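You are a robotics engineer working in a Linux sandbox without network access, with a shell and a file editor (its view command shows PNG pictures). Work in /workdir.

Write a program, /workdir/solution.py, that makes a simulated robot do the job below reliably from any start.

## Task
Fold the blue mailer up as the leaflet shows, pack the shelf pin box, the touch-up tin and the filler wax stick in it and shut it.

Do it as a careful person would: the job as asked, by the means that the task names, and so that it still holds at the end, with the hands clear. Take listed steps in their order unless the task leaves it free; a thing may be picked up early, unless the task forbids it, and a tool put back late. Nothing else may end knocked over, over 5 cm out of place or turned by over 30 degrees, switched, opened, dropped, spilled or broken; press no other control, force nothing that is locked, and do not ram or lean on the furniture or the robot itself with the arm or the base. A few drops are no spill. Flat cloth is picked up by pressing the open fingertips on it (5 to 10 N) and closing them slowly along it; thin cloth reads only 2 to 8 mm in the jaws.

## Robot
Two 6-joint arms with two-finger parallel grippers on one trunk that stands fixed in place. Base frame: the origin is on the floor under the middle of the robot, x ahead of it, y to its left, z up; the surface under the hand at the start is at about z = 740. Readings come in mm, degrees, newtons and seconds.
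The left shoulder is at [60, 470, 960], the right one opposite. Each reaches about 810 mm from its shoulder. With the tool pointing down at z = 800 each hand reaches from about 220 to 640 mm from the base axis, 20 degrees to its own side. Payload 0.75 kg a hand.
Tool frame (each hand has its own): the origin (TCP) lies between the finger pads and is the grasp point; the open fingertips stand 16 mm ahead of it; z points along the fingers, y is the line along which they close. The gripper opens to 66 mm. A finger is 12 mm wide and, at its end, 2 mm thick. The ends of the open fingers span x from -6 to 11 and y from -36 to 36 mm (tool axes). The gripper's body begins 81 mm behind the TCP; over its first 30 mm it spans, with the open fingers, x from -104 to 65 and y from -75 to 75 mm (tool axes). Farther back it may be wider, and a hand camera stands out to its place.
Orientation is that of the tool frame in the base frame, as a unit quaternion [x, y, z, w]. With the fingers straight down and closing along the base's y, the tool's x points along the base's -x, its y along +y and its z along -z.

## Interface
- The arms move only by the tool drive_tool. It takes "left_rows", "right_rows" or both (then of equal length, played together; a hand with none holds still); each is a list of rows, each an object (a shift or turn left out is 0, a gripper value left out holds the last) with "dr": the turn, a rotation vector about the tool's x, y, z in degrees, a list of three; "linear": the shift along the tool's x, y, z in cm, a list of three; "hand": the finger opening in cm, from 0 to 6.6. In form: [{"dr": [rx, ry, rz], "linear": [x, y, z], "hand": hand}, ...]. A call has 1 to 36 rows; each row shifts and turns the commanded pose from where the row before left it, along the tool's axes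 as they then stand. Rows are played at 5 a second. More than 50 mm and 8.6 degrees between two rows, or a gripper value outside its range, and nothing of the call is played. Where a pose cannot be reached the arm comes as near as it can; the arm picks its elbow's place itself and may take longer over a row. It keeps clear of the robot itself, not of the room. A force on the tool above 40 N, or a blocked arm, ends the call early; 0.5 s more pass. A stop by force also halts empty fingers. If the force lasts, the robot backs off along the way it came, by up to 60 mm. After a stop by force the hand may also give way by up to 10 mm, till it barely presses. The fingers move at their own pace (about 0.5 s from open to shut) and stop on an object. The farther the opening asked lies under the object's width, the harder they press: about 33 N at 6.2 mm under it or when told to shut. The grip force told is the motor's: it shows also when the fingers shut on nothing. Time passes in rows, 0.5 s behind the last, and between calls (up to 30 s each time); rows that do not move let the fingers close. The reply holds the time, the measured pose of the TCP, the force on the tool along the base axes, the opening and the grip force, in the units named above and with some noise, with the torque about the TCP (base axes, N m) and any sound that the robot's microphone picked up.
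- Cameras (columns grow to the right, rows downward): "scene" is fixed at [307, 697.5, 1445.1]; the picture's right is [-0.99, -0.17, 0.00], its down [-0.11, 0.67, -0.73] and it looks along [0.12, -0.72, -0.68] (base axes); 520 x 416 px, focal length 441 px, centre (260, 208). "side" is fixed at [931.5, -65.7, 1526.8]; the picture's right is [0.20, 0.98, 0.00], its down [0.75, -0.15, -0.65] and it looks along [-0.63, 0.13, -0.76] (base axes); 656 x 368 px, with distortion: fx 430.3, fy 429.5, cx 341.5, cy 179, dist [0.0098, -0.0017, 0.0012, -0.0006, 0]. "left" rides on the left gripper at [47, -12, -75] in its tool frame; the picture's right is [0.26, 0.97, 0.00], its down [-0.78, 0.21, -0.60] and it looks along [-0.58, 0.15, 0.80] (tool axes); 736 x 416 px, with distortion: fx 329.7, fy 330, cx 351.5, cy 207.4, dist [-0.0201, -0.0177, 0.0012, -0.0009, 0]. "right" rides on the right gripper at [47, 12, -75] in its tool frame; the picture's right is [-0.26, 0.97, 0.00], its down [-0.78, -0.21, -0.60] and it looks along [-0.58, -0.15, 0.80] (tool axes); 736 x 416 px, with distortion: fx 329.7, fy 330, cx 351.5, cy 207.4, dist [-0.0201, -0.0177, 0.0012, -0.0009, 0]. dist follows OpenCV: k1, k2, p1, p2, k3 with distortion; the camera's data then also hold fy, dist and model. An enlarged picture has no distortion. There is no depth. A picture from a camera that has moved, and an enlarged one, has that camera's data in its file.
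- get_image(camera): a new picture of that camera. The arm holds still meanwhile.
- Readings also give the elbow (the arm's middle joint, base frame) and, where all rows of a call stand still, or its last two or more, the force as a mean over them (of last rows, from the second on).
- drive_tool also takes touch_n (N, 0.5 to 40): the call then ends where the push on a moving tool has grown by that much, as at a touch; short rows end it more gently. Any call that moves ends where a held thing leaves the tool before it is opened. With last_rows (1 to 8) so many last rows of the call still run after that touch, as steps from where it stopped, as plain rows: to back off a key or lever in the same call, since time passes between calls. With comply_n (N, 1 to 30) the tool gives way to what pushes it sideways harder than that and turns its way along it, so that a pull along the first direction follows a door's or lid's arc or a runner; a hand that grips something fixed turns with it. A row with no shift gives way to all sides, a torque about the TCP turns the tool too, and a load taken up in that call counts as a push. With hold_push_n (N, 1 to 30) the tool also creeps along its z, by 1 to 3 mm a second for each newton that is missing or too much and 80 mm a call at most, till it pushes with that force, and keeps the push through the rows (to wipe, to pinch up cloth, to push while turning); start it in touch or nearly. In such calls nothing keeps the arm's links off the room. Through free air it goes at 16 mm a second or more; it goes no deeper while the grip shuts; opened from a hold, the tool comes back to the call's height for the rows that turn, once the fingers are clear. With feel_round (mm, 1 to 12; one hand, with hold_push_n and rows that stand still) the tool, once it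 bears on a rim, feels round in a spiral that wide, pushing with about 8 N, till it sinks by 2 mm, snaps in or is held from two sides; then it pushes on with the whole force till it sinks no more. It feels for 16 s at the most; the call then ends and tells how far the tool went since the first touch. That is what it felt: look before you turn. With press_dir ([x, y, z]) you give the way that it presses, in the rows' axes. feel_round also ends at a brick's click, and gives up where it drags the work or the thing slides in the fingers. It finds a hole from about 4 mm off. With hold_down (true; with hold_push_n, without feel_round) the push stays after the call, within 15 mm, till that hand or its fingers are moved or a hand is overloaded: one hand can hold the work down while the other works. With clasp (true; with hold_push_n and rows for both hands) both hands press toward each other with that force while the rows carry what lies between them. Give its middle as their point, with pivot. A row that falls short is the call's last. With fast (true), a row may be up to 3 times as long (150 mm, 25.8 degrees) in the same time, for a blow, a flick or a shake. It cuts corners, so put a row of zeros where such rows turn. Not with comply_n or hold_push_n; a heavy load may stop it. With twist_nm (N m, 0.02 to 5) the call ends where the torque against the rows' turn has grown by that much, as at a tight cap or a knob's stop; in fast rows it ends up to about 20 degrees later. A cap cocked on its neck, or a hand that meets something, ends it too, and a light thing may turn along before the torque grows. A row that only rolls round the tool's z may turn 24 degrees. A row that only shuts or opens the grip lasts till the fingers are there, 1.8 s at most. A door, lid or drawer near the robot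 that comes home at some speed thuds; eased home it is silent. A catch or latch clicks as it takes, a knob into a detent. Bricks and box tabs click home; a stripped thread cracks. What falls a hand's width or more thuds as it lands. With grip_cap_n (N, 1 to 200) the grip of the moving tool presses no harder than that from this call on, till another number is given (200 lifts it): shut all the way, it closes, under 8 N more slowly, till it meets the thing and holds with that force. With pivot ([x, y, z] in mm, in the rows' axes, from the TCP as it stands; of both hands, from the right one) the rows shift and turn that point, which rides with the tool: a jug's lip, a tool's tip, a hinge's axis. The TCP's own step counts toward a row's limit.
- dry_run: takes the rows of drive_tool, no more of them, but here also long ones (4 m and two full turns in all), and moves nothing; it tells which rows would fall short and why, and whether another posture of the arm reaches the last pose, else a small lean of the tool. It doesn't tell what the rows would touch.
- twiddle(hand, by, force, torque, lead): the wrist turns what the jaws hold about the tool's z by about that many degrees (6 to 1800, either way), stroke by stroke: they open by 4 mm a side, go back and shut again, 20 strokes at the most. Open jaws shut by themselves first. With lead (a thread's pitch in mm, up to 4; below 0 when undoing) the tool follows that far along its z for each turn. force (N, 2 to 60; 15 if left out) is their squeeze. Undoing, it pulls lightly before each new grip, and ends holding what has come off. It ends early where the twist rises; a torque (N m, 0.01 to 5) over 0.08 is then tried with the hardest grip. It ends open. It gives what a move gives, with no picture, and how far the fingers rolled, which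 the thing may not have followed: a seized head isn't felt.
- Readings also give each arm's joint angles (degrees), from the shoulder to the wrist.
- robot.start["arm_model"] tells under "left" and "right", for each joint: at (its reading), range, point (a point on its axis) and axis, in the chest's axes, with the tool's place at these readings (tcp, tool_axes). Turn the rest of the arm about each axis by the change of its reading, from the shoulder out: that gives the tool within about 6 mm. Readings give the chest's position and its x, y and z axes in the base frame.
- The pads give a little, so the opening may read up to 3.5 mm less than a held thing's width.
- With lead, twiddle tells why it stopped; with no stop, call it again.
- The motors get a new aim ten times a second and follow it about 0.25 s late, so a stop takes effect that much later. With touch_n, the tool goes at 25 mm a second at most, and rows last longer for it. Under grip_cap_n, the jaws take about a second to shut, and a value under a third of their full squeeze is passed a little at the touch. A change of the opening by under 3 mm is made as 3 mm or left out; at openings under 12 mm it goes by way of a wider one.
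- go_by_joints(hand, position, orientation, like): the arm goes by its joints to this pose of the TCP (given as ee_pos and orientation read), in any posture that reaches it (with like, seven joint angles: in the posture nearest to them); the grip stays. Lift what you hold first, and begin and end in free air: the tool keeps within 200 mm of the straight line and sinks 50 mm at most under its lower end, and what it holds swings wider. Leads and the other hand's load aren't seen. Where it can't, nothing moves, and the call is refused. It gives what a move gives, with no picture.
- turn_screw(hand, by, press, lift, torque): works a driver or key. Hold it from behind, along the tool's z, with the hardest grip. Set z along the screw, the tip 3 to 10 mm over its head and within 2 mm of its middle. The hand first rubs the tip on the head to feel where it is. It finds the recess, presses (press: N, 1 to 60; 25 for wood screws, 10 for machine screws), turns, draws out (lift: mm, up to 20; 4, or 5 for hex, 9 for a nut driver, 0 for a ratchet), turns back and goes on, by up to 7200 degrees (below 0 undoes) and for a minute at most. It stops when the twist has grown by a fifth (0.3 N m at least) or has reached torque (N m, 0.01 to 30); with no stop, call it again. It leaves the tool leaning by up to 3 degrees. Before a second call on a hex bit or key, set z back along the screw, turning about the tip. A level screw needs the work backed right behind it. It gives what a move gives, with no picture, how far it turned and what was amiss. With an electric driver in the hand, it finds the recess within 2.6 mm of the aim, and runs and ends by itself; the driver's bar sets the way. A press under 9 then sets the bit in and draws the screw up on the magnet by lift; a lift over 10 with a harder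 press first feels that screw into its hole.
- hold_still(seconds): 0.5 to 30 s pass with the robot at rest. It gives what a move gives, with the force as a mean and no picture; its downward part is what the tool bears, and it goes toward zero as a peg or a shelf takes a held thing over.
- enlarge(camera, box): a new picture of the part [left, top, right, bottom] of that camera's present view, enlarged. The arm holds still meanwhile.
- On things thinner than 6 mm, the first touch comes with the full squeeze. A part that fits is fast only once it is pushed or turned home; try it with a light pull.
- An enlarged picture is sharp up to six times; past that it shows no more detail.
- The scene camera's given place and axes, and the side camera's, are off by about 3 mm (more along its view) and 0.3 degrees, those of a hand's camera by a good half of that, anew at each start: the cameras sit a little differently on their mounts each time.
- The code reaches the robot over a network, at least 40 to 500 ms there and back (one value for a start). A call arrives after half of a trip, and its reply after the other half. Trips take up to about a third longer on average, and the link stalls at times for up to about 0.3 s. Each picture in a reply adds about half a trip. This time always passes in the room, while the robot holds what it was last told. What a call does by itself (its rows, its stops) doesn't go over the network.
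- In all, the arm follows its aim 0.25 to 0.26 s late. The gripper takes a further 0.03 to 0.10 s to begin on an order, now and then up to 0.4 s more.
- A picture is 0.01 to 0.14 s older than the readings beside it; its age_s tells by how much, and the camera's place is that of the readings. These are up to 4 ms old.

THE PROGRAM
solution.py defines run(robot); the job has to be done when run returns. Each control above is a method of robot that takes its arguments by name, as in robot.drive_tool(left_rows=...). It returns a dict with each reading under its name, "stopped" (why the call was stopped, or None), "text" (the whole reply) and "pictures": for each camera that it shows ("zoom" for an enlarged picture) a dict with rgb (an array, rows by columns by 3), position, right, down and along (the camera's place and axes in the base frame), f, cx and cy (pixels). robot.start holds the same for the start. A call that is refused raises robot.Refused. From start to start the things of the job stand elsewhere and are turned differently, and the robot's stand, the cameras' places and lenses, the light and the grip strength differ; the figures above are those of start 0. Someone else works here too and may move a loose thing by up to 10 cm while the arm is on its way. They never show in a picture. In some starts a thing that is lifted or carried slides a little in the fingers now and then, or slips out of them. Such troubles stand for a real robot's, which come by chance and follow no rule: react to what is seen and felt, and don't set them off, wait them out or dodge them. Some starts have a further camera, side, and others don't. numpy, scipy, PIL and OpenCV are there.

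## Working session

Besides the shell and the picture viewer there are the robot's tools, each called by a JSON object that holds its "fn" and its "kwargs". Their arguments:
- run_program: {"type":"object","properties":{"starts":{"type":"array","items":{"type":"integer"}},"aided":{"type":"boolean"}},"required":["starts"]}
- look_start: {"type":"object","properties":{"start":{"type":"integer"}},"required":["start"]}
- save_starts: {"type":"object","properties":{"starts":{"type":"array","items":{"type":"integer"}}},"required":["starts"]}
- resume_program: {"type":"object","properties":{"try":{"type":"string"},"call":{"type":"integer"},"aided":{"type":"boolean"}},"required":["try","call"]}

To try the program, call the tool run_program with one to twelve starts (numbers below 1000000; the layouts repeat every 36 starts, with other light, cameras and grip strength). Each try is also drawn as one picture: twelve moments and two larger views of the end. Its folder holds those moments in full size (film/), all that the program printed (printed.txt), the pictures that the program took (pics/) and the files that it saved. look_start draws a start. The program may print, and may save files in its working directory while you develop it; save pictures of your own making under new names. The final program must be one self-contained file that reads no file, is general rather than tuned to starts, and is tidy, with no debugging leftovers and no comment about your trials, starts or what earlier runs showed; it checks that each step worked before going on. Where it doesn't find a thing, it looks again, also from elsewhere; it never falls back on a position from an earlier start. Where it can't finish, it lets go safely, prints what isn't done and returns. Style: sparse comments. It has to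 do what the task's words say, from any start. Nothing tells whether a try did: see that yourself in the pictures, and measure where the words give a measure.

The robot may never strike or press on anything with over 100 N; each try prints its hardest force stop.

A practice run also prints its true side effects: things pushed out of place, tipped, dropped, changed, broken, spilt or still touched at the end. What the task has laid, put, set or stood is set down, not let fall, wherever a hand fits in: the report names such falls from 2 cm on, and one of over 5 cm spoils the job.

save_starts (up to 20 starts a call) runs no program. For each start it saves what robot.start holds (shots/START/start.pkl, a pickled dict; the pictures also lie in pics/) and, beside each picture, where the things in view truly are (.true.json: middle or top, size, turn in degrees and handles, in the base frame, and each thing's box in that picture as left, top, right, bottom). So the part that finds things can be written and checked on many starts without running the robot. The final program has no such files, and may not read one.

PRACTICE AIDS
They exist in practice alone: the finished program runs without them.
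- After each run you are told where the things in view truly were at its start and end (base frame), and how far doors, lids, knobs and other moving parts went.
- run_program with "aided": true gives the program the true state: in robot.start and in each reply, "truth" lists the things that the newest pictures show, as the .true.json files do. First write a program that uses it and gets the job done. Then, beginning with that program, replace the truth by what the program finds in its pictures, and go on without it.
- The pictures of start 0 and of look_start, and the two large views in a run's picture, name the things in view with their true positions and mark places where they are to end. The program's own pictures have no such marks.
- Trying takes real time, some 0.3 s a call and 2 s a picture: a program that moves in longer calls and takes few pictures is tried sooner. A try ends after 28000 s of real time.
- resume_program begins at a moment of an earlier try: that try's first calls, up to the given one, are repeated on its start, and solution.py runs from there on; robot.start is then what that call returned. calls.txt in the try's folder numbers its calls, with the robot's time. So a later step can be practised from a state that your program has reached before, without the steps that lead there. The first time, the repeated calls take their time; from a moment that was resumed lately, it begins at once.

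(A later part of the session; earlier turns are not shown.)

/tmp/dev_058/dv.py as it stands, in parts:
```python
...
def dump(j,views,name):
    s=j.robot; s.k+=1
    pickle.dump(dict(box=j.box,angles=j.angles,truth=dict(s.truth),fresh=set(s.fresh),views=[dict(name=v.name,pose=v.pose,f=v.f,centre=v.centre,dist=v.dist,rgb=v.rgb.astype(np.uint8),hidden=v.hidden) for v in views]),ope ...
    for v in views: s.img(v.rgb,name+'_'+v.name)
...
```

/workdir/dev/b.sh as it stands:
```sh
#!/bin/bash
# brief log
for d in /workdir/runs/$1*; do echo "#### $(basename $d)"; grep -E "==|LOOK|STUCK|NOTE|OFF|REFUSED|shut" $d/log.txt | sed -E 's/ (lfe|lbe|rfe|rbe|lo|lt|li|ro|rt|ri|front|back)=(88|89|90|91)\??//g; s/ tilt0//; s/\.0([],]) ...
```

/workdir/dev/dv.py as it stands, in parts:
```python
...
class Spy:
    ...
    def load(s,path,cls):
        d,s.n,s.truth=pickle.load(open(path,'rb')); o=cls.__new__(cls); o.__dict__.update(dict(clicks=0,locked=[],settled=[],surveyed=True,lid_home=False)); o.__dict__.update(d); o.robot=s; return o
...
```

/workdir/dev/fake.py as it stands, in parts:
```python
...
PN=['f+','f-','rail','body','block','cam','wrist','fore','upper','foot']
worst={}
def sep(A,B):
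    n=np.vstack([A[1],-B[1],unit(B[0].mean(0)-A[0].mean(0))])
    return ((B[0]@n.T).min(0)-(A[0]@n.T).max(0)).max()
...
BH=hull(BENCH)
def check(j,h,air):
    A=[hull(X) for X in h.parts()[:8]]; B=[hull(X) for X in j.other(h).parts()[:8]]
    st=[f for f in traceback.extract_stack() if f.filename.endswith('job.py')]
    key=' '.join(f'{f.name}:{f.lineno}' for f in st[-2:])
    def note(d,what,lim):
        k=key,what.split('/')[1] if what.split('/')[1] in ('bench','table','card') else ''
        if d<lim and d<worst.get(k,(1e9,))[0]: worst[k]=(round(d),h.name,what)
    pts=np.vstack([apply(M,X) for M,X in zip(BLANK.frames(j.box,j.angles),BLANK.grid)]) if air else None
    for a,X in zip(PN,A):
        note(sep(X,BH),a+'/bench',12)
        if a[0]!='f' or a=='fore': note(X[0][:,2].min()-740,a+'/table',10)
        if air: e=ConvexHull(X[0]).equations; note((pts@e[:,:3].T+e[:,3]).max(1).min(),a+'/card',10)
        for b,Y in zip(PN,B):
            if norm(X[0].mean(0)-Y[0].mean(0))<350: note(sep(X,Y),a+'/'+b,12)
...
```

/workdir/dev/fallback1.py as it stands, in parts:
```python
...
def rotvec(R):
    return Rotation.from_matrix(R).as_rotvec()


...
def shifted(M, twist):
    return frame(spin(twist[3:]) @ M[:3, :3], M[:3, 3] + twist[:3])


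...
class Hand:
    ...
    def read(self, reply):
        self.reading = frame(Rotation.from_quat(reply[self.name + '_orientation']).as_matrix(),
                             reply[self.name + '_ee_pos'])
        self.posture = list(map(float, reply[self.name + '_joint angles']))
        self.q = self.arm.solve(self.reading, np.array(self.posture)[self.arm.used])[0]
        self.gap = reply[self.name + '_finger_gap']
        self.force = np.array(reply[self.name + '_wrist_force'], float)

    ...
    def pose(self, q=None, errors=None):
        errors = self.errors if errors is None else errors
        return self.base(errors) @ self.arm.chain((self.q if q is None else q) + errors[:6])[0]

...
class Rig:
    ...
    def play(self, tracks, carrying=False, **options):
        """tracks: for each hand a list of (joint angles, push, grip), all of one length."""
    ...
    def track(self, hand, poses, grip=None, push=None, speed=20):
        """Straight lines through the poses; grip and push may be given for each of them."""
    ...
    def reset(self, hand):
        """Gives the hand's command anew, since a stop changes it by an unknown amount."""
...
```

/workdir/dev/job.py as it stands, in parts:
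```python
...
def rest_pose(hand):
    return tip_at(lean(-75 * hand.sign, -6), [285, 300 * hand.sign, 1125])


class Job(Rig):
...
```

{"fn": "run_program", "kwargs": {"starts": [43,44,45,46], "aided": true}}

```text
start 43: the program ran to its end; ended at 1627 s after 640 calls; force stops 0; side effects: none; picture: runs/070_start43/film.png
truly, at the start (base frame, mm): blue mailer middle [367.0, 38.0, 741.0], turned -122.0 degrees; shelf pin box middle [310.0, 360.0, 749.0], turned -59.0 degrees; blue mailer inside top [370.0, 36.0, 743.0], turned -122.0 degrees; touch-up tin middle [424.0, 390.0, 749.0], turned -99.0 degrees; filler wax stick middle [446.0, -242.0, 748.0], turned 19.0 degrees; blue mailer right back ear middle [378.0, -102.0, 741.0], turned to 0.0 degrees (shut 90.0, open 0.0); blue mailer right outer wall middle [302.0, -67.0, 741.0], turned to -0.0 degrees (shut 90.0, open 0.0); blue mailer right wall top middle [284.0, -96.0, 741.0], turned to 0.0 degrees (shut 90.0, open 0.0); blue mailer right inner wall middle [267.0, -125.0, 741.0], turned to 0.0 degrees (shut 90.0, open 0.0); blue mailer back wall middle [439.0, -6.0, 741.0], turned to -0.0 degrees (shut 90.0, open 0.0); blue mailer right front ear middle [236.0, -15.0, 741.0], turned to -0.0 degrees (shut 90.0, open 0.0); blue mailer left front ear middle [355.0, 179.0, 741.0], turned to -0.0 degrees (shut 90.0, open 0.0); blue mailer right lid wing middle [455.0, -138.0, 741.0], turned to 0.0 degrees (shut 90.0, open 0.0); blue mailer front wall middle [295.0, 82.0, 741.0], turned to 0.0 degrees (shut 90.0, open 0.0); blue mailer lid middle [510.0, -49.0, 741.0], turned to -0.0 degrees (shut 90.0, open 0.0); blue mailer left wall top middle [449.0, 173.0, 741.0], turned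 to 0.0 degrees (shut 90.0, open 0.0)
truly, at the end (base frame, mm): blue mailer middle [351.0, 3.0, 741.0], turned -86.0 degrees; shelf pin box middle [353.0, 39.0, 752.0], turned -176.0 degrees; blue mailer inside top [355.0, 4.0, 743.0], turned -86.0 degrees; touch-up tin middle [354.0, -47.0, 752.0], turned 173.0 degrees; filler wax stick middle [358.0, -2.0, 751.0], turned -176.0 degrees; blue mailer left wall top middle [345.0, 93.0, 803.0], turned to 88.9 degrees (shut 90.0, open 0.0); blue mailer right wall top middle [357.0, -87.0, 802.0], turned to 93.9 degrees (shut 90.0, open 0.0); blue mailer left outer wall middle [345.0, 97.0, 772.0], turned to 89.5 degrees (shut 90.0, open 0.0); blue mailer left front ear middle [315.0, 91.0, 771.0], turned to 89.5 degrees (shut 90.0, open 0.0); blue mailer left lid wing middle [347.0, 84.0, 778.0], turned to 93.7 degrees (shut 90.0, open 0.0); blue mailer left inner wall middle [345.0, 89.0, 773.0], turned to 90.4 degrees (shut 90.0, open 0.0); blue mailer right front ear middle [327.0, -89.0, 771.0], turned to 89.5 degrees (shut 90.0, open 0.0); blue mailer right outer wall middle [358.0, -90.0, 772.0], turned to 89.6 degrees (shut 90.0, open 0.0); blue mailer right lid wing middle [358.0, -77.0, 778.0], turned to 94.6 degrees (shut 90.0, open 0.0); blue mailer left back ear middle [375.0, 95.0, 770.0], turned to 89.5 degrees (shut 90.0, open 0.0); blue mailer right inner wall middle [357.0, -83.0, 772.0], turned to 85.5 degrees (shut 90.0, open 0.0)
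truly, parts that move: blue mailer right back ear turns from 90 (shut) to 0 (open) degrees: 0 at the start, -32.1 to 148.3 on the way, 89.5 at the end; blue mailer right outer wall turns from 90 (shut) to 0 (open) degrees: -0 at the start, -0 to 90.6 on the way, 89.6 at the end; blue mailer right wall top turns from 90 (shut) to 0 (open) degrees: 0 at the start, 0 to 98.8 on the way, 93.9 at the end; blue mailer right inner wall turns from 90 (shut) to 0 (open) degrees: 0 at the start, 0 to 98.8 on the way, 85.5 at the end; blue mailer back wall turns from 90 (shut) to 0 (open) degrees: -0 at the start, -0 to 157.8 on the way, 91.2 at the end; blue mailer right front ear turns from 90 (shut) to 0 (open) degrees: -0 at the start, -60.2 to 172 on the way, 89.5 at the end; blue mailer left front ear turns from 90 (shut) to 0 (open) degrees: -0 at the start, -60.2 to 156.4 on the way, 89.5 at the end; blue mailer right lid wing turns from 90 (shut) to 0 (open) degrees: 0 at the start, -0.1 to 158.3 on the way, 94.6 at the end

start 44: the program ran to its end; ended at 291 s after 189 calls; force stops 0; side effects: none; picture: runs/070_start44/film.png
truly, at the start (base frame, mm): blue mailer middle [370.0, 100.0, 741.0], turned -116.0 degrees; shelf pin box middle [270.0, 325.0, 749.0], turned -105.0 degrees; blue mailer inside top [373.0, 98.0, 743.0], turned -116.0 degrees; touch-up tin middle [527.0, 359.0, 749.0], turned -64.0 degrees; filler wax stick middle [539.0, -261.0, 748.0], turned 15.0 degrees; blue mailer right wall top middle [301.0, -42.0, 741.0], turned to 0.0 degrees (shut 90.0, open 0.0); blue mailer right outer wall middle [316.0, -12.0, 741.0], turned to -0.0 degrees (shut 90.0, open 0.0); blue mailer right inner wall middle [286.0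, -72.0, 741.0], turned to 0.0 degrees (shut 90.0, open 0.0); blue mailer right front ear middle [245.0, 34.0, 741.0], turned to -0.0 degrees (shut 90.0, open 0.0); blue mailer left inner wall middle [453.0, 272.0, 741.0], turned to 0.0 degrees (shut 90.0, open 0.0); blue mailer left front ear middle [344.0, 238.0, 741.0], turned to -0.0 degrees (shut 90.0, open 0.0); blue mailer left wall top middle [439.0, 242.0, 741.0], turned to 0.0 degrees (shut 90.0, open 0.0); blue mailer right back ear middle [395.0, -39.0, 741.0], turned to 0.0 degrees (shut 90.0, open 0.0); blue mailer left outer wall middle [424.0, 211.0, 741.0], turned to -0.0 degrees (shut 90.0, open 0.0); blue mailer front wall middle [294.0, 136.0, 741.0], turned to 0.0 degrees (shut 90.0, open 0.0); blue mailer back wall middle [446.0, 63.0, 741.0], turned to -0.0 degrees (shut 90.0, open 0.0)
truly, at the end (base frame, mm): blue mailer middle [370.0, 100.0, 741.0], turned -116.0 degrees; shelf pin box middle [270.0, 325.0, 749.0], turned -105.0 degrees; blue mailer inside top [373.0, 98.0, 743.0], turned -116.0 degrees; touch-up tin middle [527.0, 359.0, 749.0], turned -64.0 degrees; filler wax stick middle [539.0, -261.0, 748.0], turned 15.0 degrees; blue mailer left front ear middle [344.0, 238.0, 741.0], turned to -0.0 degrees (shut 90.0, open 0.0); blue mailer front wall middle [294.0, 136.0, 741.0], turned to 0.0 degrees (shut 90.0, open 0.0); blue mailer left outer wall middle [424.0, 211.0, 741.0], turned to -0.0 degrees (shut 90.0, open 0.0); blue mailer left wall top middle [439.0, 242.0, 741.0], turned to 0.0 degrees (shut 90.0, open 0.0); blue mailer left inner wall middle [453.0, 272.0, 741.0], turned to 0.0 degrees (shut 90.0, open 0.0)
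truly, parts that move: blue mailer right wall top turns from 90 (shut) to 0 (open) degrees: 0 at the start, 0 to 0 on the way, 0 at the end; blue mailer right outer wall turns from 90 (shut) to 0 (open) degrees: -0 at the start, -0 to -0 on the way, -0 at the end; blue mailer right inner wall turns from 90 (shut) to 0 (open) degrees: 0 at the start, 0 to 0 on the way, 0 at the end; blue mailer right front ear turns from 90 (shut) to 0 (open) degrees: -0 at the start, -0 to -0 on the way, -0 at the end; blue mailer left inner wall turns from 90 (shut) to 0 (open) degrees: 0 at the start, 0 to 0 on the way, 0 at the end; blue mailer left front ear turns from 90 (shut) to 0 (open) degrees: -0 at the start, -0 to -0 on the way, -0 at the end; blue mailer left wall top turns from 90 (shut) to 0 (open) degrees: 0 at the start, 0 to 0 on the way, 0 at the end; blue mailer right back ear turns from 90 (shut) to 0 (open) degrees: 0 at the start, 0 to 0 on the way, 0 at the end
Not done: making room, folding up the front wall, folding up the back wall, folding in the left ears, folding in the right ears, locking the left side wall, locking the right side wall, bending the tuck, bending the right wing, bending the left wing, packing the shelf pin box, packing the touch-up tin, packing the filler wax stick, shutting the lid

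start 45: the program ran to its end; ended at 1376 s after 555 calls; force stops 0; side effects: none; picture: runs/070_start45/film.png
truly, at the start (base frame, mm): blue mailer middle [339.0, 70.0, 741.0], turned -78.0 degrees; shelf pin box middle [377.0, 418.0, 749.0], turned -87.0 degrees; blue mailer inside top [343.0, 71.0, 743.0], turned -78.0 degrees; touch-up tin middle [466.0, 309.0, 749.0], turned -69.0 degrees; filler wax stick middle [566.0, -223.0, 748.0], turned -56.0 degrees; blue mailer right front ear middle [282.0, -58.0, 741.0], turned to -0.0 degrees (shut 90.0, open 0.0); blue mailer right outer wall middle [365.0, -51.0, 741.0], turned to -0.0 degrees (shut 90.0, open 0.0); blue mailer front wall middle [257.0, 53.0, 741.0], turned to 0.0 degrees (shut 90.0, open 0.0); blue mailer right wall top middle [372.0, -84.0, 741.0], turned to 0.0 degrees (shut 90.0, open 0.0); blue mailer left inner wall middle [299.0, 257.0, 741.0], turned to 0.0 degrees (shut 90.0, open 0.0); blue mailer left lid wing middle [481.0, 208.0, 741.0], turned to 0.0 degrees (shut 90.0, open 0.0); blue mailer left back ear middle [396.0, 199.0, 741.0], turned to 0.0 degrees (shut 90.0, open 0.0); blue mailer right inner wall middle [379.0, -116.0, 741.0], turned to 0.0 degrees (shut 90.0, open 0.0); blue mailer left wall top middle [306.0, 225.0, 741.0], turned to 0.0 degrees (shut 90.0, open 0.0); blue mailer right back ear middle [444.0, -23.0, 741.0], turned to 0.0 degrees (shut 90.0, open 0.0); blue mailer left outer wall middle [313.0, 192.0, 741.0], turned to -0.0 degrees (shut 90.0, open 0.0)
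truly, at the end (base frame, mm): blue mailer middle [356.0, 1.0, 741.0], turned -89.0 degrees; shelf pin box middle [359.0, 39.0, 752.0], turned -179.0 degrees; blue mailer inside top [360.0, 1.0, 743.0], turned -89.0 degrees; touch-up tin middle [357.0, -48.0, 752.0], turned -135.0 degrees; filler wax stick middle [362.0, -5.0, 751.0], turned 1.0 degrees; blue mailer right wall top middle [357.0, -90.0, 802.0], turned to 93.7 degrees (shut 90.0, open 0.0); blue mailer left wall top middle [355.0, 91.0, 803.0], turned to 86.8 degrees (shut 90.0, open 0.0); blue mailer right front ear middle [326.0, -90.0, 771.0], turned to 89.5 degrees (shut 90.0, open 0.0); blue mailer right outer wall middle [357.0, -93.0, 772.0], turned to 89.6 degrees (shut 90.0, open 0.0); blue mailer left front ear middle [324.0, 90.0, 771.0], turned to 89.5 degrees (shut 90.0, open 0.0); blue mailer right lid wing middle [358.0, -79.0, 778.0], turned to 96.4 degrees (shut 90.0, open 0.0); blue mailer left outer wall middle [355.0, 94.0, 772.0], turned to 89.6 degrees (shut 90.0, open 0.0); blue mailer right inner wall middle [357.0, -86.0, 772.0], turned to 85.6 degrees (shut 90.0, open 0.0); blue mailer left lid wing middle [356.0, 81.0, 778.0], turned to 93.6 degrees (shut 90.0, open 0.0); blue mailer left inner wall middle [355.0, 87.0, 773.0], turned to 92.5 degrees (shut 90.0, open 0.0); blue mailer right back ear middle [387.0, -89.0, 770.0], turned to 89.5 degrees (shut 90.0, open 0.0)
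truly, parts that move: blue mailer right front ear turns from 90 (shut) to 0 (open) degrees: -0 at the start, -58.3 to 161.4 on the way, 89.5 at the end; blue mailer right outer wall turns from 90 (shut) to 0 (open) degrees: -0 at the start, -0 to 90.5 on the way, 89.6 at the end; blue mailer front wall turns from 90 (shut) to 0 (open) degrees: 0 at the start, 0 to 154.8 on the way, 89.2 at the end; blue mailer right wall top turns from 90 (shut) to 0 (open) degrees: 0 at the start, 0 to 99 on the way, 93.7 at the end; blue mailer left inner wall turns from 90 (shut) to 0 (open) degrees: 0 at the start, 0 to 109.6 on the way, 92.5 at the end; blue mailer left lid wing turns from 90 (shut) to 0 (open) degrees: 0 at the start, 0 to 156.8 on the way, 93.6 at the end; blue mailer left back ear turns from 90 (shut) to 0 (open) degrees: 0 at the start, -66.7 to 154.6 on the way, 89.5 at the end; blue mailer right inner wall turns from 90 (shut) to 0 (open) degrees: 0 at the start, -0.1 to 107.5 on the way, 85.6 at the end

start 46: the program ran to its end; ended at 1501 s after 541 calls; force stops 0; side effects: none; picture: runs/070_start46/film.png
truly, at the start (base frame, mm): blue mailer middle [302.0, 78.0, 741.0], turned -116.0 degrees; shelf pin box middle [404.0, 438.0, 749.0], turned -77.0 degrees; blue mailer inside top [306.0, 77.0, 743.0], turned -116.0 degrees; touch-up tin middle [627.0, 298.0, 749.0], turned -89.0 degrees; filler wax stick middle [510.0, -185.0, 748.0], turned -20.0 degrees; blue mailer right outer wall middle [247.0, -33.0, 741.0], turned to -0.0 degrees (shut 90.0, open 0.0); blue mailer right back ear middle [327.0, -60.0, 741.0], turned to 0.0 degrees (shut 90.0, open 0.0); blue mailer right wall top middle [232.0, -63.0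, 741.0], turned to 0.0 degrees (shut 90.0, open 0.0); blue mailer back wall middle [378.0, 41.0, 741.0], turned to -0.0 degrees (shut 90.0, open 0.0); blue mailer right front ear middle [177.0, 13.0, 741.0], turned to -0.0 degrees (shut 90.0, open 0.0); blue mailer right inner wall middle [218.0, -93.0, 741.0], turned to 0.0 degrees (shut 90.0, open 0.0); blue mailer front wall middle [226.0, 115.0, 741.0], turned to 0.0 degrees (shut 90.0, open 0.0); blue mailer right lid wing middle [407.0, -89.0, 741.0], turned to 0.0 degrees (shut 90.0, open 0.0); blue mailer left inner wall middle [386.0, 250.0, 741.0], turned to 0.0 degrees (shut 90.0, open 0.0); blue mailer lid middle [452.0, 5.0, 741.0], turned to -0.0 degrees (shut 90.0, open 0.0); blue mailer left front ear middle [277.0, 217.0, 741.0], turned to -0.0 degrees (shut 90.0, open 0.0)
truly, at the end (base frame, mm): blue mailer middle [354.0, 8.0, 741.0], turned -89.0 degrees; shelf pin box middle [359.0, 47.0, 752.0], turned -179.0 degrees; blue mailer inside top [358.0, 8.0, 743.0], turned -89.0 degrees; touch-up tin middle [353.0, -40.0, 752.0], turned -162.0 degrees; filler wax stick middle [362.0, 5.0, 751.0], turned 1.0 degrees; blue mailer left wall top middle [353.0, 98.0, 803.0], turned to 88.8 degrees (shut 90.0, open 0.0); blue mailer right wall top middle [356.0, -82.0, 802.0], turned to 93.6 degrees (shut 90.0, open 0.0); blue mailer left front ear middle [322.0, 98.0, 771.0], turned to 89.5 degrees (shut 90.0, open 0.0); blue mailer left outer wall middle [353.0, 102.0, 772.0], turned to 89.5 degrees (shut 90.0, open 0.0); blue mailer right front ear middle [325.0, -82.0, 771.0], turned to 89.6 degrees (shut 90.0, open 0.0); blue mailer left lid wing middle [354.0, 91.0, 778.0], turned to 89.0 degrees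 (shut 90.0, open 0.0); blue mailer right outer wall middle [356.0, -85.0, 772.0], turned to 89.6 degrees (shut 90.0, open 0.0); blue mailer left inner wall middle [353.0, 95.0, 773.0], turned to 90.6 degrees (shut 90.0, open 0.0); blue mailer right lid wing middle [357.0, -73.0, 778.0], turned to 92.8 degrees (shut 90.0, open 0.0); blue mailer right inner wall middle [356.0, -78.0, 772.0], turned to 85.7 degrees (shut 90.0, open 0.0); blue mailer left back ear middle [382.0, 99.0, 770.0], turned to 89.5 degrees (shut 90.0, open 0.0)
truly, parts that move: blue mailer right outer wall turns from 90 (shut) to 0 (open) degrees: -0 at the start, -0 to 90.5 on the way, 89.6 at the end; blue mailer right back ear turns from 90 (shut) to 0 (open) degrees: 0 at the start, -31.1 to 147.7 on the way, 89.5 at the end; blue mailer right wall top turns from 90 (shut) to 0 (open) degrees: 0 at the start, 0 to 99 on the way, 93.6 at the end; blue mailer back wall turns from 90 (shut) to 0 (open) degrees: -0 at the start, -0.1 to 157.9 on the way, 91.2 at the end; blue mailer right front ear turns from 90 (shut) to 0 (open) degrees: -0 at the start, -63.2 to 160.5 on the way, 89.6 at the end; blue mailer right inner wall turns from 90 (shut) to 0 (open) degrees: 0 at the start, 0 to 107.9 on the way, 85.7 at the end; blue mailer front wall turns from 90 (shut) to 0 (open) degrees: 0 at the start, 0 to 156.4 on the way, 89.2 at the end; blue mailer right lid wing turns from 90 (shut) to 0 (open) degrees: 0 at the start, -0.3 to 155.4 on the way, 92.8 at the end
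```

```bash
cd /workdir; dev/b.sh 070 110 | cut -c1-1200
```

```text
#### 070_start43
0 == finding the mailer|53 LOOK v1 [365. 38. -31.6] 0.92 
53 == making room|106 LOOK v17 [364.9 37.9 -31.6] 0.92 
106 == folding up the front wall|121 LOOK v18 [359.5 6.3 -4.1] 0.95 |136 LOOK v19 [361. 1.9 -1.2] 0.95 |147 LOOK v20 [363.3 1.1 -1.4] 0.95 front=15 |167 LOOK v21 [363.5 0.8 -1.5] 0.94 front=93 lfe=-32 rfe=-32 
167 == folding up the back wall|184 LOOK v22 [362.7 0.3 -1.8] 0.94 back=-0 lid=1 lw=23 |197 LOOK v23 [362.9 -0.6 -1.8] 0.93 back=44 lid=0 lw=24 |223 LOOK v24 [356.2 -1.6 -1.7] 0.87 back=87 lid=-51 lbe=-32 lw=16 rbe=-32 
223 == folding in the left ears|243 LOOK v25 [356.1 -1.6 -1.7] 0.90 front=81 back=79 lfe=93 
243 == folding in the right ears|248  None {'right hand out of reach, approached as far as the arm can': "row 2 (row 2: the arm would meet the |250 STUCK right hand out of reach, approached as far as the arm can|260 LOOK v26 [354.9 1.9 -1.9] 0.90 front=81 back=79 rfe=-32 rbe=-32 |265  None {'right hand out of reach, approached as far as the arm can': "row 2 (row 2: the arm would meet the |267 STUCK right hand out of reach, approached as far as the arm can|277 LOOK v27 [354.1 5.5 -2.1] 0.90 front=81 back=78 rfe=-32 rbe=-32 |282  None {'right hand out of reach, approached as far as the arm can': "row 1 (row 1: the arm would meet the |284 STUCK right hand out of reach, approached as far as the arm can|294 LOOK v28 [353. 9. -2.3] 0.89 front=81 back=78 rfe=-32 rbe=-32 |309 LOOK v29 [360.6 0.3 -1.1] 0.90 |329 LOOK v30 [362.3 1.1 0.1] 0.89 front=75 back=73 rfe=103 
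329 == locking the left side wall|351 LOOK v31 [361.3 0.1 0. ] 0.85 front=93 back=86 |365 LOOK v32 [361.6 -0.5 -0.1] 0.89 lo=-1 lt=6 li=-3 |371 LOOK v33 [361.4 -0.3 -0.1] 0.85 !lt:2|385 LOOK v34 [361.3 -1.4 -0.4] 0.89 lo=-0 lt=13 li=5 |417 LOOK v35 [357.9 -0.9 1.6] 0.79 front=92 lt=87 li=5 !li:90
417 == locking the right side wall|431 LOOK v36 [357.8 -0.1 1.6] 0.82 ro=-1 rt=10 ri=10 |445  stopped in row 2 (right hand): the held thing left the tool; the commanded pose is now the measured one {|464 LOOK v37 [360.5 -0.7 2.3] 0.71 rt=92 ri=95 !rfe:90 !ri:88
464 == bending the tuck|482 LOOK v38 [360.1 -0.1 2.3] 0.77 lid=-54 tuck=60 
482 == bending the right wing|496 LOOK v39 [360. 0.9 2.2] 0.82 lid=-54 rw=60 |508 LOOK v40 [359.7 0.1 2.3] 0.78 lid=-58 rw=94 
508 == bending the left wing|522 LOOK v41 [359.3 -0.5 2.8] 0.82 lid=-59 lw=57 |534 LOOK v42 [359. -0.3 2.6] 0.80 lid=-61 lw=93 
534 == packing the shelf pin box|553 LOOK v46 [358.7 0.3 2.6] 0.80 
555 == packing the touch-up tin|563 STUCK the touch-up tin is not in the fingers|570 LOOK v50 [358.8 0.2 2.6] 0.80 |593 LOOK v56 [358.3 0.3 2.6] 0.79 
595 == packing the filler wax stick|616 LOOK v61 [358.4 0.2 2.6] 0.80 
618 == shutting the lid|633 shut [-23.2 20.7 59.9] [ 0.9 1.1 13.6] T 351,3,4 lw=94 rw=95|640 LOOK v63 [349.5 3.2 4. ] 0.75 lid=89 tuck=92 lw=70 rw=71 !lw:94 !rw:95 !rt:94 !ri:86|
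#### 070_start44
0 == finding the mailer|51 LOOK v1 [370.3 103.9 -26. ] 0.93 
51 == making room|78 STUCK the shelf pin box is not found|85 LOOK v21 [370.1 103.7 -26. ] 0.93 |114 STUCK the shelf pin box is not found|121 LOOK v42 [370.1 103.8 -26. ] 0.93 |148 STUCK the shelf pin box is not found|155 LOOK v62 [370.3 103.8 -26. ] 0.93 |182 STUCK the shelf pin box is not found|189 LOOK v82 [370.2 103.8 -26. ] 0.93 |
Not done: making room, folding up the front wall, folding up the back wall, folding in the left ears, folding in the right ears, locking the left side wall, locking the right side wall, bending the tu
#### 070_start45
0 == finding the mailer|56 LOOK v1 [336. 72.6 12.3] 0.94 
56 == making room|74 LOOK v8 [336.2 72.7 12.3] 0.93 
74 == folding up the front wall|89 LOOK v9 [360.9 2.8 1.5] 0.94 |100 LOOK v10 [362.2 2.4 1.4] 0.95 front=12 |117 LOOK v11 [363.3 3.2 1.2] 0.94 front=93 lfe=-31 rfe=-32 
117 == folding up the back wall|134 LOOK v12 [365.2 5.2 1. ] 0.93 back=-0 lid=1 lw=33 |147 LOOK v13 [365.3 4.7 1. ] 0.91 back=44 lid=-0 lw=34 |171 LOOK v14 [367. 2.2 2. ] 0.89 back=86 lid=-54 lbe=-33 lw=18 rbe=-33 
171 == folding in the left ears|191 LOOK v15 [366.8 2.2 2. ] 0.88 front=83 back=79 lbe=93 
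191 == folding in the right ears|211 LOOK v16 [368.3 3.4 2.9] 0.88 front=81 back=72 rfe=96 rbe=87 
211 == locking the left side wall|233 LOOK v17 [368.7 3.8 2.8] 0.85 front=93 back=87 |247 LOOK v18 [369. 4.1 2.8] 0.88 lo=-0 lt=13 li=6 |262  stopped in row 2 (left hand): the held thing left the tool; the commanded pose is now the measured one {}|282 LOOK v19 [364.8 4.2 4.7] 0.82 back=87 lt=86 li=5 !li:91
282 == locking the right side wall|292 LOOK v20 [360.5 -1.4 -0.3] 0.83 |306 LOOK v21 [360.2 0.1 -0.1] 0.89 ro=-1 rt=12 ri=1 |321  stopped in row 2 (right hand): the held thing left the tool; the commanded pose is now the measured one {|341 LOOK v22 [356.9 -1.8 -2.1] 0.74 front=92 rt=92 ri=95 !rfe:90 !rbe:90 !ri:87
341 == bending the tuck|359 LOOK v23 [356.8 -2.1 -2. ] 0.78 lid=-55 tuck=59 
359 == bending the right wing|373 LOOK v24 [356.5 -1.3 -2. ] 0.80 lid=-55 rw=119 |376  stopped in row 11 (right hand): the held thing left the tool; the commanded pose is now the measured one |388 LOOK v25 [367.3 4.3 6.9] 0.79 lid=-48 rw=34 |398 LOOK v26 [362.7 0.4 0.2] 0.78 |412 LOOK v27 [362.2 1.3 0.1] 0.86 lid=-50 rw=56 |424 LOOK v28 [362.1 0.2 0.2] 0.78 lid=-53 rw=96 
424 == bending the left wing|438 LOOK v29 [362.9 -0.1 0.2] 0.83 lid=-55 lw=56 |450 LOOK v30 [362.6 0.2 0. ] 0.81 lid=-58 lw=93 
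450 == packing the shelf pin box|459  stopped in row 8 (left hand): the held thing left the tool; the commanded pose is now the measured one {}|462 STUCK stopped in row 8 (left hand): the held thing left the tool; the commanded pose is now the measured o|469 LOOK v33 [362.6 0.2 0. ] 0.81 |488 LOOK v37 [362.6 1. -0. ] 0.81 
490 == packing the touch-up tin|509 LOOK v42 [361.9 1.3 -0.3] 0.81 
511 == packing the filler wax stick|531 LOOK v47 [361.9 1.2 -0.3] 0.82 
533 == shutting the lid|548 shut [-24.4 22.1 59.2] [ 1.2 2.1 13.3] T 356,1,1 lw=94 lt=87 li=92 rw=96|555 LOOK v49 [353.7 3.2 0.7] 0.76 lid=89 tuck=90 lw=71 rw=71 !lw:94 !rw:96 !rt:94 !ri:86|
#### 070_start46
0 == finding the mailer|57 LOOK v1 [300.6 78.8 -26.3] 0.93 
57 == making room|91 LOOK v12 [300.8 78.6 -26.3] 0.94 
91 == folding up the front wall|106 LOOK v13 [352.6 6.7 -3.1] 0.94 |121 LOOK v14 [360.4 0.9 -0.7] 0.93 |132 LOOK v15 [359.8 0.1 -0.7] 0.93 front=-0 |143 LOOK v16 [358.2 3.7 2. ] 0.93 front=13 |161 LOOK v17 [359. 4.2 1.8] 0.92 front=93 lfe=-35 rfe=-34 
161 == folding up the back wall|178 LOOK v18 [359.9 4.5 1.4] 0.92 back=-0 lid=1 lw=26 |191 LOOK v19 [360.3 4.1 1.4] 0.88 back=44 lid=0 lw=27 |216 LOOK v20 [356.4 4.7 1.3] 0.88 back=87 lid=-53 lbe=-31 lw=17 rbe=-31 
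216 == folding in the left ears|236 LOOK v21 [356.7 5.3 1.3] 0.89 front=82 back=78 
236 == folding in the right ears|256 LOOK v22 [358. 7.1 2.2] 0.88 front=81 back=72 rfe=95 rbe=87 
256 == locking the left side wall|278 LOOK v23 [357.8 6.6 2.3] 0.85 front=92 back=87 |292 LOOK v24 [358.4 6.2 2. ] 0.85 lo=-0 lt=12 li=5 |326 LOOK v25 [356.6 7. 2.9] 0.81 
326 == locking the right side wall|340 LOOK v26 [357.5 7.7 3. ] 0.87 ro=-0 rt=12 ri=4 |355  stopped in row 2 (right hand): the held thing left the tool; the commanded pose is now the measured one {|375 LOOK v27 [354.2 5.2 1.4] 0.77 rt=93 ri=16 !rfe:90 !ri:86
375 == bending the tuck|393 LOOK v28 [353.6 5.3 1.5] 0.76 lid=-55 tuck=61 !rt:94 !ri:86
393 == bending the right wing|403 LOOK v29 [362.6 -0.1 -0.1] 0.76 !rt:94 !ri:86|417 LOOK v30 [362.9 0.3 0.2] 0.82 lid=-57 rw=58 !rt:94 !ri:86|429 LOOK v31 [362.9 -0.6 0.1] 0.78 lid=-62 rw=92 !rt:94 !ri:86
429 == bending the left wing|443 LOOK v32 [363.2 -0.2 0.1] 0.84 lid=-63 lw=58 !rt:94 !ri:86|455 LOOK v33 [363.2 -0.2 0. ] 0.78 lid=-63 lw=87 !rt:94 !ri:86
455 == packing the shelf pin box|474 LOOK v37 [363.2 4. 0. ] 0.80 !rt:94 !ri:86
476 == packing the touch-up tin|495 LOOK v42 [361.5 3.7 -0.1] 0.77 !rt:94 !ri:86
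497 == packing the filler wax stick|517 LOOK v47 [361.8 3.6 -0.1] 0.78 !rt:94 !ri:86
519 == shutting the lid|534 shut [-27.1 23.4 60.1] [ 2.4 -1.1 11.9] T 354,8,1 rw=93|541 LOOK v49 [353.6 8.4 0.9] 0.66 lid=89 tuck=126 lw=71 rw=70 !lw:89 !rw:93 !rt:94 !ri:86|
```

```bash
cd /workdir; sed -n 1,34p runs/070_start44/log.txt | cut -c1-140; grep "would meet" runs/070_start43/log.txt | head -1 | cut -c1-400; python3 dev/fake.py 2>&1 | tail -30; cat dev/iv.py
```

```text
0 == finding the mailer
7 search [375. 110. 740. -27.] 0.89
9 fit [369.9 103.6 740.  -26. ] 0.9 690 T 370,100,-26 
30 left [ 9 10  9 10 10 10  9 10]
47 right [10 10  9 10  9 10 10]
51 LOOK v1 [370.3 103.9 -26. ] 0.93  err [0.3 3.9 0. ] 
51 == making room
53 see i2 shelf left 0.12 [672. 214.  90.] err [ 402. -111.] 15
54 see i3 shelf scene 0.65 [272. 329.  78.] err [2. 4.] 3
55 see i4 shelf side 0.7 [270. 329.  75.] err [0. 4.] 0
57 see i5 shelf left 0.91 [270. 329.  75.] err [0. 4.] 0
58 see i6 shelf scene 0.62 [271. 329.  75.] err [1. 4.] 0
59 see i7 shelf side 0.7 [270. 329.  75.] err [0. 4.] 0
61 see i8 shelf left 0.07 [680. 103. 150.] err [ 410. -222.] 75
62 see i9 shelf scene 0.03 [680.  -5.  30.] err [ 410. -330.] -45
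63 see i10 shelf side 0.08 [674. 241.  90.] err [404. -84.] 15
65 see i11 shelf left 0.61 [272. 329.  75.] err [2. 4.] 0
66 see i12 shelf scene 0.54 [276. 326.  87.] err [6. 1.] 12
67 see i13 shelf side 0.67 [270. 329.  75.] err [0. 4.] 0
70 see i14 shelf right 0.0 [636. -21.  30.] err [ 366. -346.] -45
71 see i15 shelf scene 0.11 [ 537. -261.   40.] err [ 267. -586.] -35
72 see i16 shelf side 0.08 [ 537. -261.   30.] err [ 267. -586.] -45
74 see i17 shelf right 0.42 [ 261. -547.    0.] err [  -9. -872.] -75
75 see i18 shelf scene 0.5 [ 402. -591.   90.] err [ 132. -916.] 15
77 see i19 shelf right 0.35 [ 297. -678.   90.] err [   27. -1003.] 15
78 see i20 shelf side 0.0 [ 190. -590.    0.] err [ -80. -915.] -75
78 STUCK the shelf pin box is not found
85 LOOK v21 [370.1 103.7 -26. ] 0.93  err [0.1 3.7 0. ] 
87 see i22 shelf left 0.12 [672. 214.  90.] err [ 402. -111.] 15
88 see i23 shelf scene 0.58 [272. 329.  78.] err [2. 4.] 3
89 see i24 shelf side 0.7 [270. 329.  75.] err [0. 4.] 0
91 see i25 shelf left 0.91 [271. 329.  75.] err [1. 4.] 0
92 see i26 shelf scene 0.61 [272. 329.  78.] err [2. 4.] 3
93 see i27 shelf side 0.7 [270. 329.  75.] err [0. 4.] 0
248 NOTE drive_tool None {'right hand out of reach, approached as far as the arm can': "row 2 (row 2: the arm would meet the robot's body; short by 7.0 mm and 0.0 degrees)"}
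left [  -4.  -16.   37.  -46.   12. -156.] [ 63.  64. 147. 138. 111. 140.] step 13.9
right [   7.   -9.   54.  -19.   19. -156.] [ 61.  60. 148. 139. 109. 140.] step 11.3
CLOSE front_wall:864 push_front:205 (12, 'left', 'block/block')
CLOSE front_wall:864 push_front:206 (10, 'left', 'block/block')
CLOSE back_wall:878 fold_back:261 (6, 'left', 'rail/table')
CLOSE back_wall:878 fold_back:264 (9, 'left', 'rail/table')
CLOSE roll_side:365 follow:339 (6, 'right', 'rail/cam')
CLOSE side_wall:931 seat_tabs:375 (6, 'right', 'rail/cam')
CLOSE side_wall:931 seat_tabs:384 (10, 'right', 'rail/cam')
CLOSE side_wall:931 seat_tabs:395 (10, 'left', 'rail/cam')
CLOSE side_wall:932 ease:117 (10, 'left', 'cam/rail')
import sys,glob; sys.path.insert(0,'/workdir/dev')
from dv import *
fs=sorted(f for p in sys.argv[1].split(',') for f in glob.glob('/workdir/runs/'+p)); cols=int(sys.argv[2]); w=int(sys.argv[3]); ims=[]
for f in fs:
    d=pickle.load(open(f,'rb'))
    for v in d['views']:
        im=v['rgb'].copy(); e=cv2.morphologyEx(v['hidden'],cv2.MORPH_GRADIENT,np.ones((2,2),np.uint8))>0; im[e]=(255,255,0)
        im=cv2.resize(im,(w,int(w*im.shape[0]/im.shape[1])),interpolation=cv2.INTER_AREA); cv2.putText(im,f.split('runs/')[1][:-4],(3,12),0,0.4,(255,255,0)); ims.append(im)
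h=max(i.shape[0] for i in ims); W=np.zeros((h*((len(ims)+cols-1)//cols),cols*w,3),np.uint8)
for k,i in enumerate(ims): W[k//cols*h:k//cols*h+i.shape[0],k%cols*w:k%cols*w+w]=i
Image.fromarray(W).save('/tmp/a.png'); print(len(ims),W.shape)
```

```bash
cd /workdir; python3 dev/iv.py '070_start44/i00[2-7].pkl' 3 520; ls /tmp/a.png
```

```text
6 (832, 1560, 3)
/tmp/a.png
```

View /tmp/a.png

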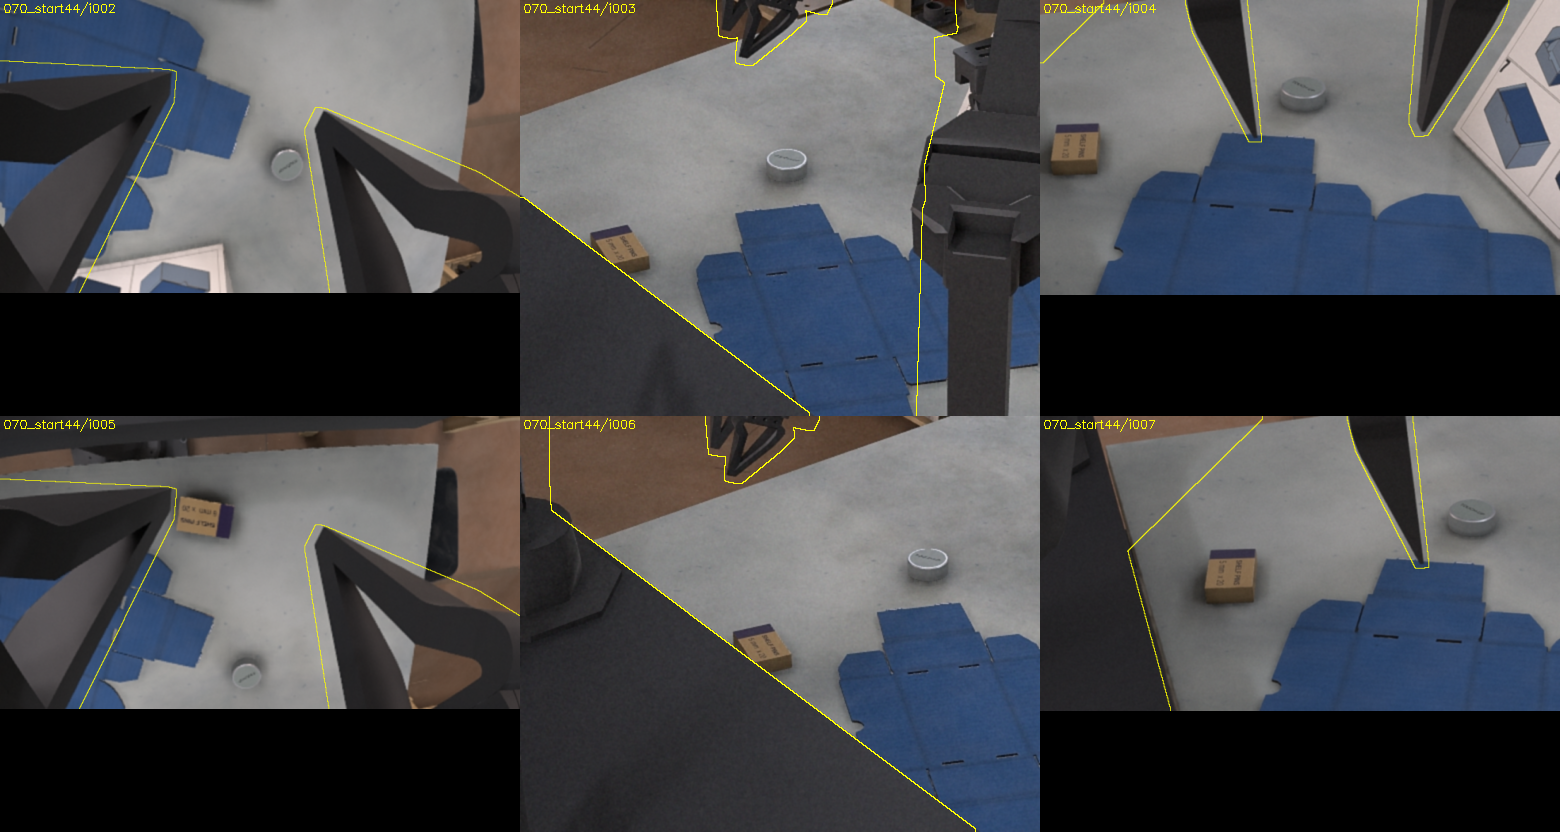

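```bash
cd /workdir; cat dev/lay.py; ls shots | tr '\n' ' '; python3 - <<'E'
import re
s=open('/workdir/dev/fake.py').read()
s=s.replace("worst={}\n","worst={}; near={}\n")
s=s.replace("        note(sep(X,BH),a+'/bench',12)\n","        d=sep(X,BH); note(d,a+'/bench',12)\n        if d<near.get(key+h.name,(55,))[0] and a not in ('upper',): near[key+h.name]=(d,h.name,a,h.pose(),h.grip)\n")
s+="    import pickle; pickle.dump(near,open('/workdir/dev/near.pkl','wb'))\n    if os.environ.get('NEAR'):\n        for k,v in near.items(): print(k,round(v[0]),v[2],v[3][:3,3])\n"
open('/workdir/dev/fake.py','w').write(s)
E
NEAR=1 python3 dev/fake.py | grep -v CLOSE; grep -E "see .*touch|STUCK|down|grip|slide|set " runs/070_start43/log.txt | sed -n 1,60p | cut -c1-100 | tail -32
```

```text
import sys,json,pickle; sys.path.insert(0,'/workdir/dev')
from rig import *
def truth(st):
    T={}
    for cam in ('scene','side','left','right'):
        try:
            for x in json.load(open(f'/workdir/shots/{st}/pics/000_{cam}.true.json'))['things']: T[x['name']]=x
        except FileNotFoundError: pass
    return T
def start(st): return pickle.load(open(f'/workdir/shots/{st}/start.pkl','rb'))
0 1 10 11 12 13 14 15 16 17 18 19 2 20 21 22 23 24 25 26 27 28 29 3 30 31 32 33 34 35 4 5 6 7 8 9 left [  -4.  -16.   37.  -46.   12. -156.] [ 63.  64. 147. 138. 111. 140.] step 13.9
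right [   7.   -9.   54.  -19.   19. -156.] [ 61.  60. 148. 139. 109. 140.] step 11.3
front_wall:860 crack_front:160left 54 f- [286.1   6.  853.3]
front_wall:860 crack_front:161left 33 rail [284.2   2.6 768.4]
front_wall:860 crack_front:162left 33 rail [284.2   2.6 759.4]
front_wall:860 crack_front:163left 35 rail [286.7   2.6 759.5]
front_wall:860 crack_front:165left 42 fore [312.6   2.6 769.2]
front_wall:860 crack_front:167left 25 rail [273.    2.6 787.9]
release:820 park:528left 36 rail [277.8   8.  812.6]
front_wall:864 push_front:202left 41 f- [272.4  31.1 830.8]
front_wall:864 push_front:203left 24 rail [272.4  31.1 797. ]
front_wall:864 push_front:205left 31 rail [279.4  31.1 760.8]
back_wall:878 fold_back:266right 54 block [333.5 -21.3 802.3]
back_wall:878 fold_back:268left 46 fore [395.   75.7 827.5]
back_wall:878 fold_back:269left 43 fore [365.6  75.7 812.1]
back_wall:878 fold_back:270left 49 fore [371.8  75.7 819.2]
ears:889 fold_ear:292left 16 rail [270.5 179.1 832.8]
ears:889 fold_ear:293left 16 rail [270.5 177.1 821.4]
ears:889 fold_ear:295left 23 rail [276.8 131.4 772.8]
ears:889 fold_ear:299left 39 fore [336.9  83.4 773. ]
ears:889 fold_ear:292right 14 rail [ 268.2 -179.1  832.8]
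ears:889 fold_ear:293right 14 rail [ 268.2 -177.1  821.4]
ears:889 fold_ear:295right 20 rail [ 274.5 -131.4  772.8]
ears:889 fold_ear:299right 39 fore [334.6 -83.4 773. ]
close_lid:511 press_lid:515left 55 rail [303.   21.7 818.9]
release:818 ease:117left 55 rail [303.   21.7 830.9]
92 down [-1.9 -3.6 -0.8] [-2.5 -0.7  2.6]
93 grip 19.5
95 slide [0. 0. 0.]
97 set [-1.6 -4.5 -0.6] [ 1.2 -0.3  2.4] 19.5
250 STUCK right hand out of reach, approached as far as the arm can
267 STUCK right hand out of reach, approached as far as the arm can
284 STUCK right hand out of reach, approached as far as the arm can
394 set T 363,-1,0 front=92 back=86 lw=16 lt=71 li=21 rfe=103
440 set T 360,0,2 rfe=103 rt=93 ri=28
541 down [-2.  -0.8 -1.5] [ 1.2 -0.1  2.6]
542 grip 43.3
544 slide [-0.1 -0.   0. ]
546 set [-0.3  1.7 -3.4] [ 1.2 -1.9  1.6] 43.3
557 see i48 touch left 0.7 [423. 390.   0.] err [-1.   0.5] 0
560 see i49 touch left 0.88 [423. 390.   0.] err [-1.   0.5] 0
562 down [ 0.2  0.8 -1.7] [ 0.7 -0.8  3.1]
563 grip 0.7
563 STUCK the touch-up tin is not in the fingers
572 see i51 touch left 0.2 [357. 488.   0.] err [-65.   3.] 0
574 see i52 touch left 0.56 [422. 484.   0.] err [-0.5 -0.5] 0
576 see i53 touch left 0.65 [422. 484.   0.] err [-0.5 -0.5] 0
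579 see i54 touch left 0.68 [422. 484.   0.] err [-0.5 -0.5] 0
581 down [-2.3 -0.3 -0.5] [-2.6  0.3  3.3]
582 grip 47.1
584 see i55 touch left 0.59 [361. -50.   0.] err [-1.5 -0. ] 0
584 slide [ 0.2 -5.   0. ]
586 set [-0.6  0.5 -2. ] [-1.5  1.5  3.9] 47.1
595 see i57 touch left 0.89 [358. -45.   0.] err [-2.6 -0.7] 0
603 down [-2.1  1.3 -0.7] [-1.  -0.2  2.3]
604 grip 19.5
607 slide [-3.9 -0.2  0. ]
609 set [-1.4 -0.9  0.6] [-5.8 -6.4  5.3] 19.4
```

```bash
cd /workdir; cat > solution.py <<'E'
import sys,pickle,re; sys.path.insert(0,'/workdir/dev')
from dv import *
from job import *
def run(robot):
    near=pickle.load(open('/workdir/dev/near.pkl','rb'))
    j=Job(robot)
    for h in j.hands.values(): j.reset(h)
    j.play({hand: j.track(hand, [rest_pose(hand)], speed=35) for hand in j.hands.values()})
    for k,(d,name,part,P,grip) in near.items():
        if d>45: continue
        h=j.hands[name]
        def row(A,B):
            D=inv(A)@B
            return {'linear':(D[:3,3]/10).tolist(),'dr':np.degrees(rotvec(D[:3,:3])).tolist(),'hand':float(np.clip(grip,0,66))/10}
        Ps=[h.command,shifted(P,vec(60,0,150,0,0,0))]+[shifted(P,vec(20-2*i,0,0,0,0,0)) for i in range(33)]
        r=robot.dry_run(**{name+'_rows':[row(a,b) for a,b in zip(Ps,Ps[1:])]})
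        m=re.search(r'rows? (\d+)',r['text'])
        print(k,part,round(d),'->',20-2*(int(m[1])-2) if m else None, r['text'][:150].replace('\n',' '))
E
```

```text
(no output)
```

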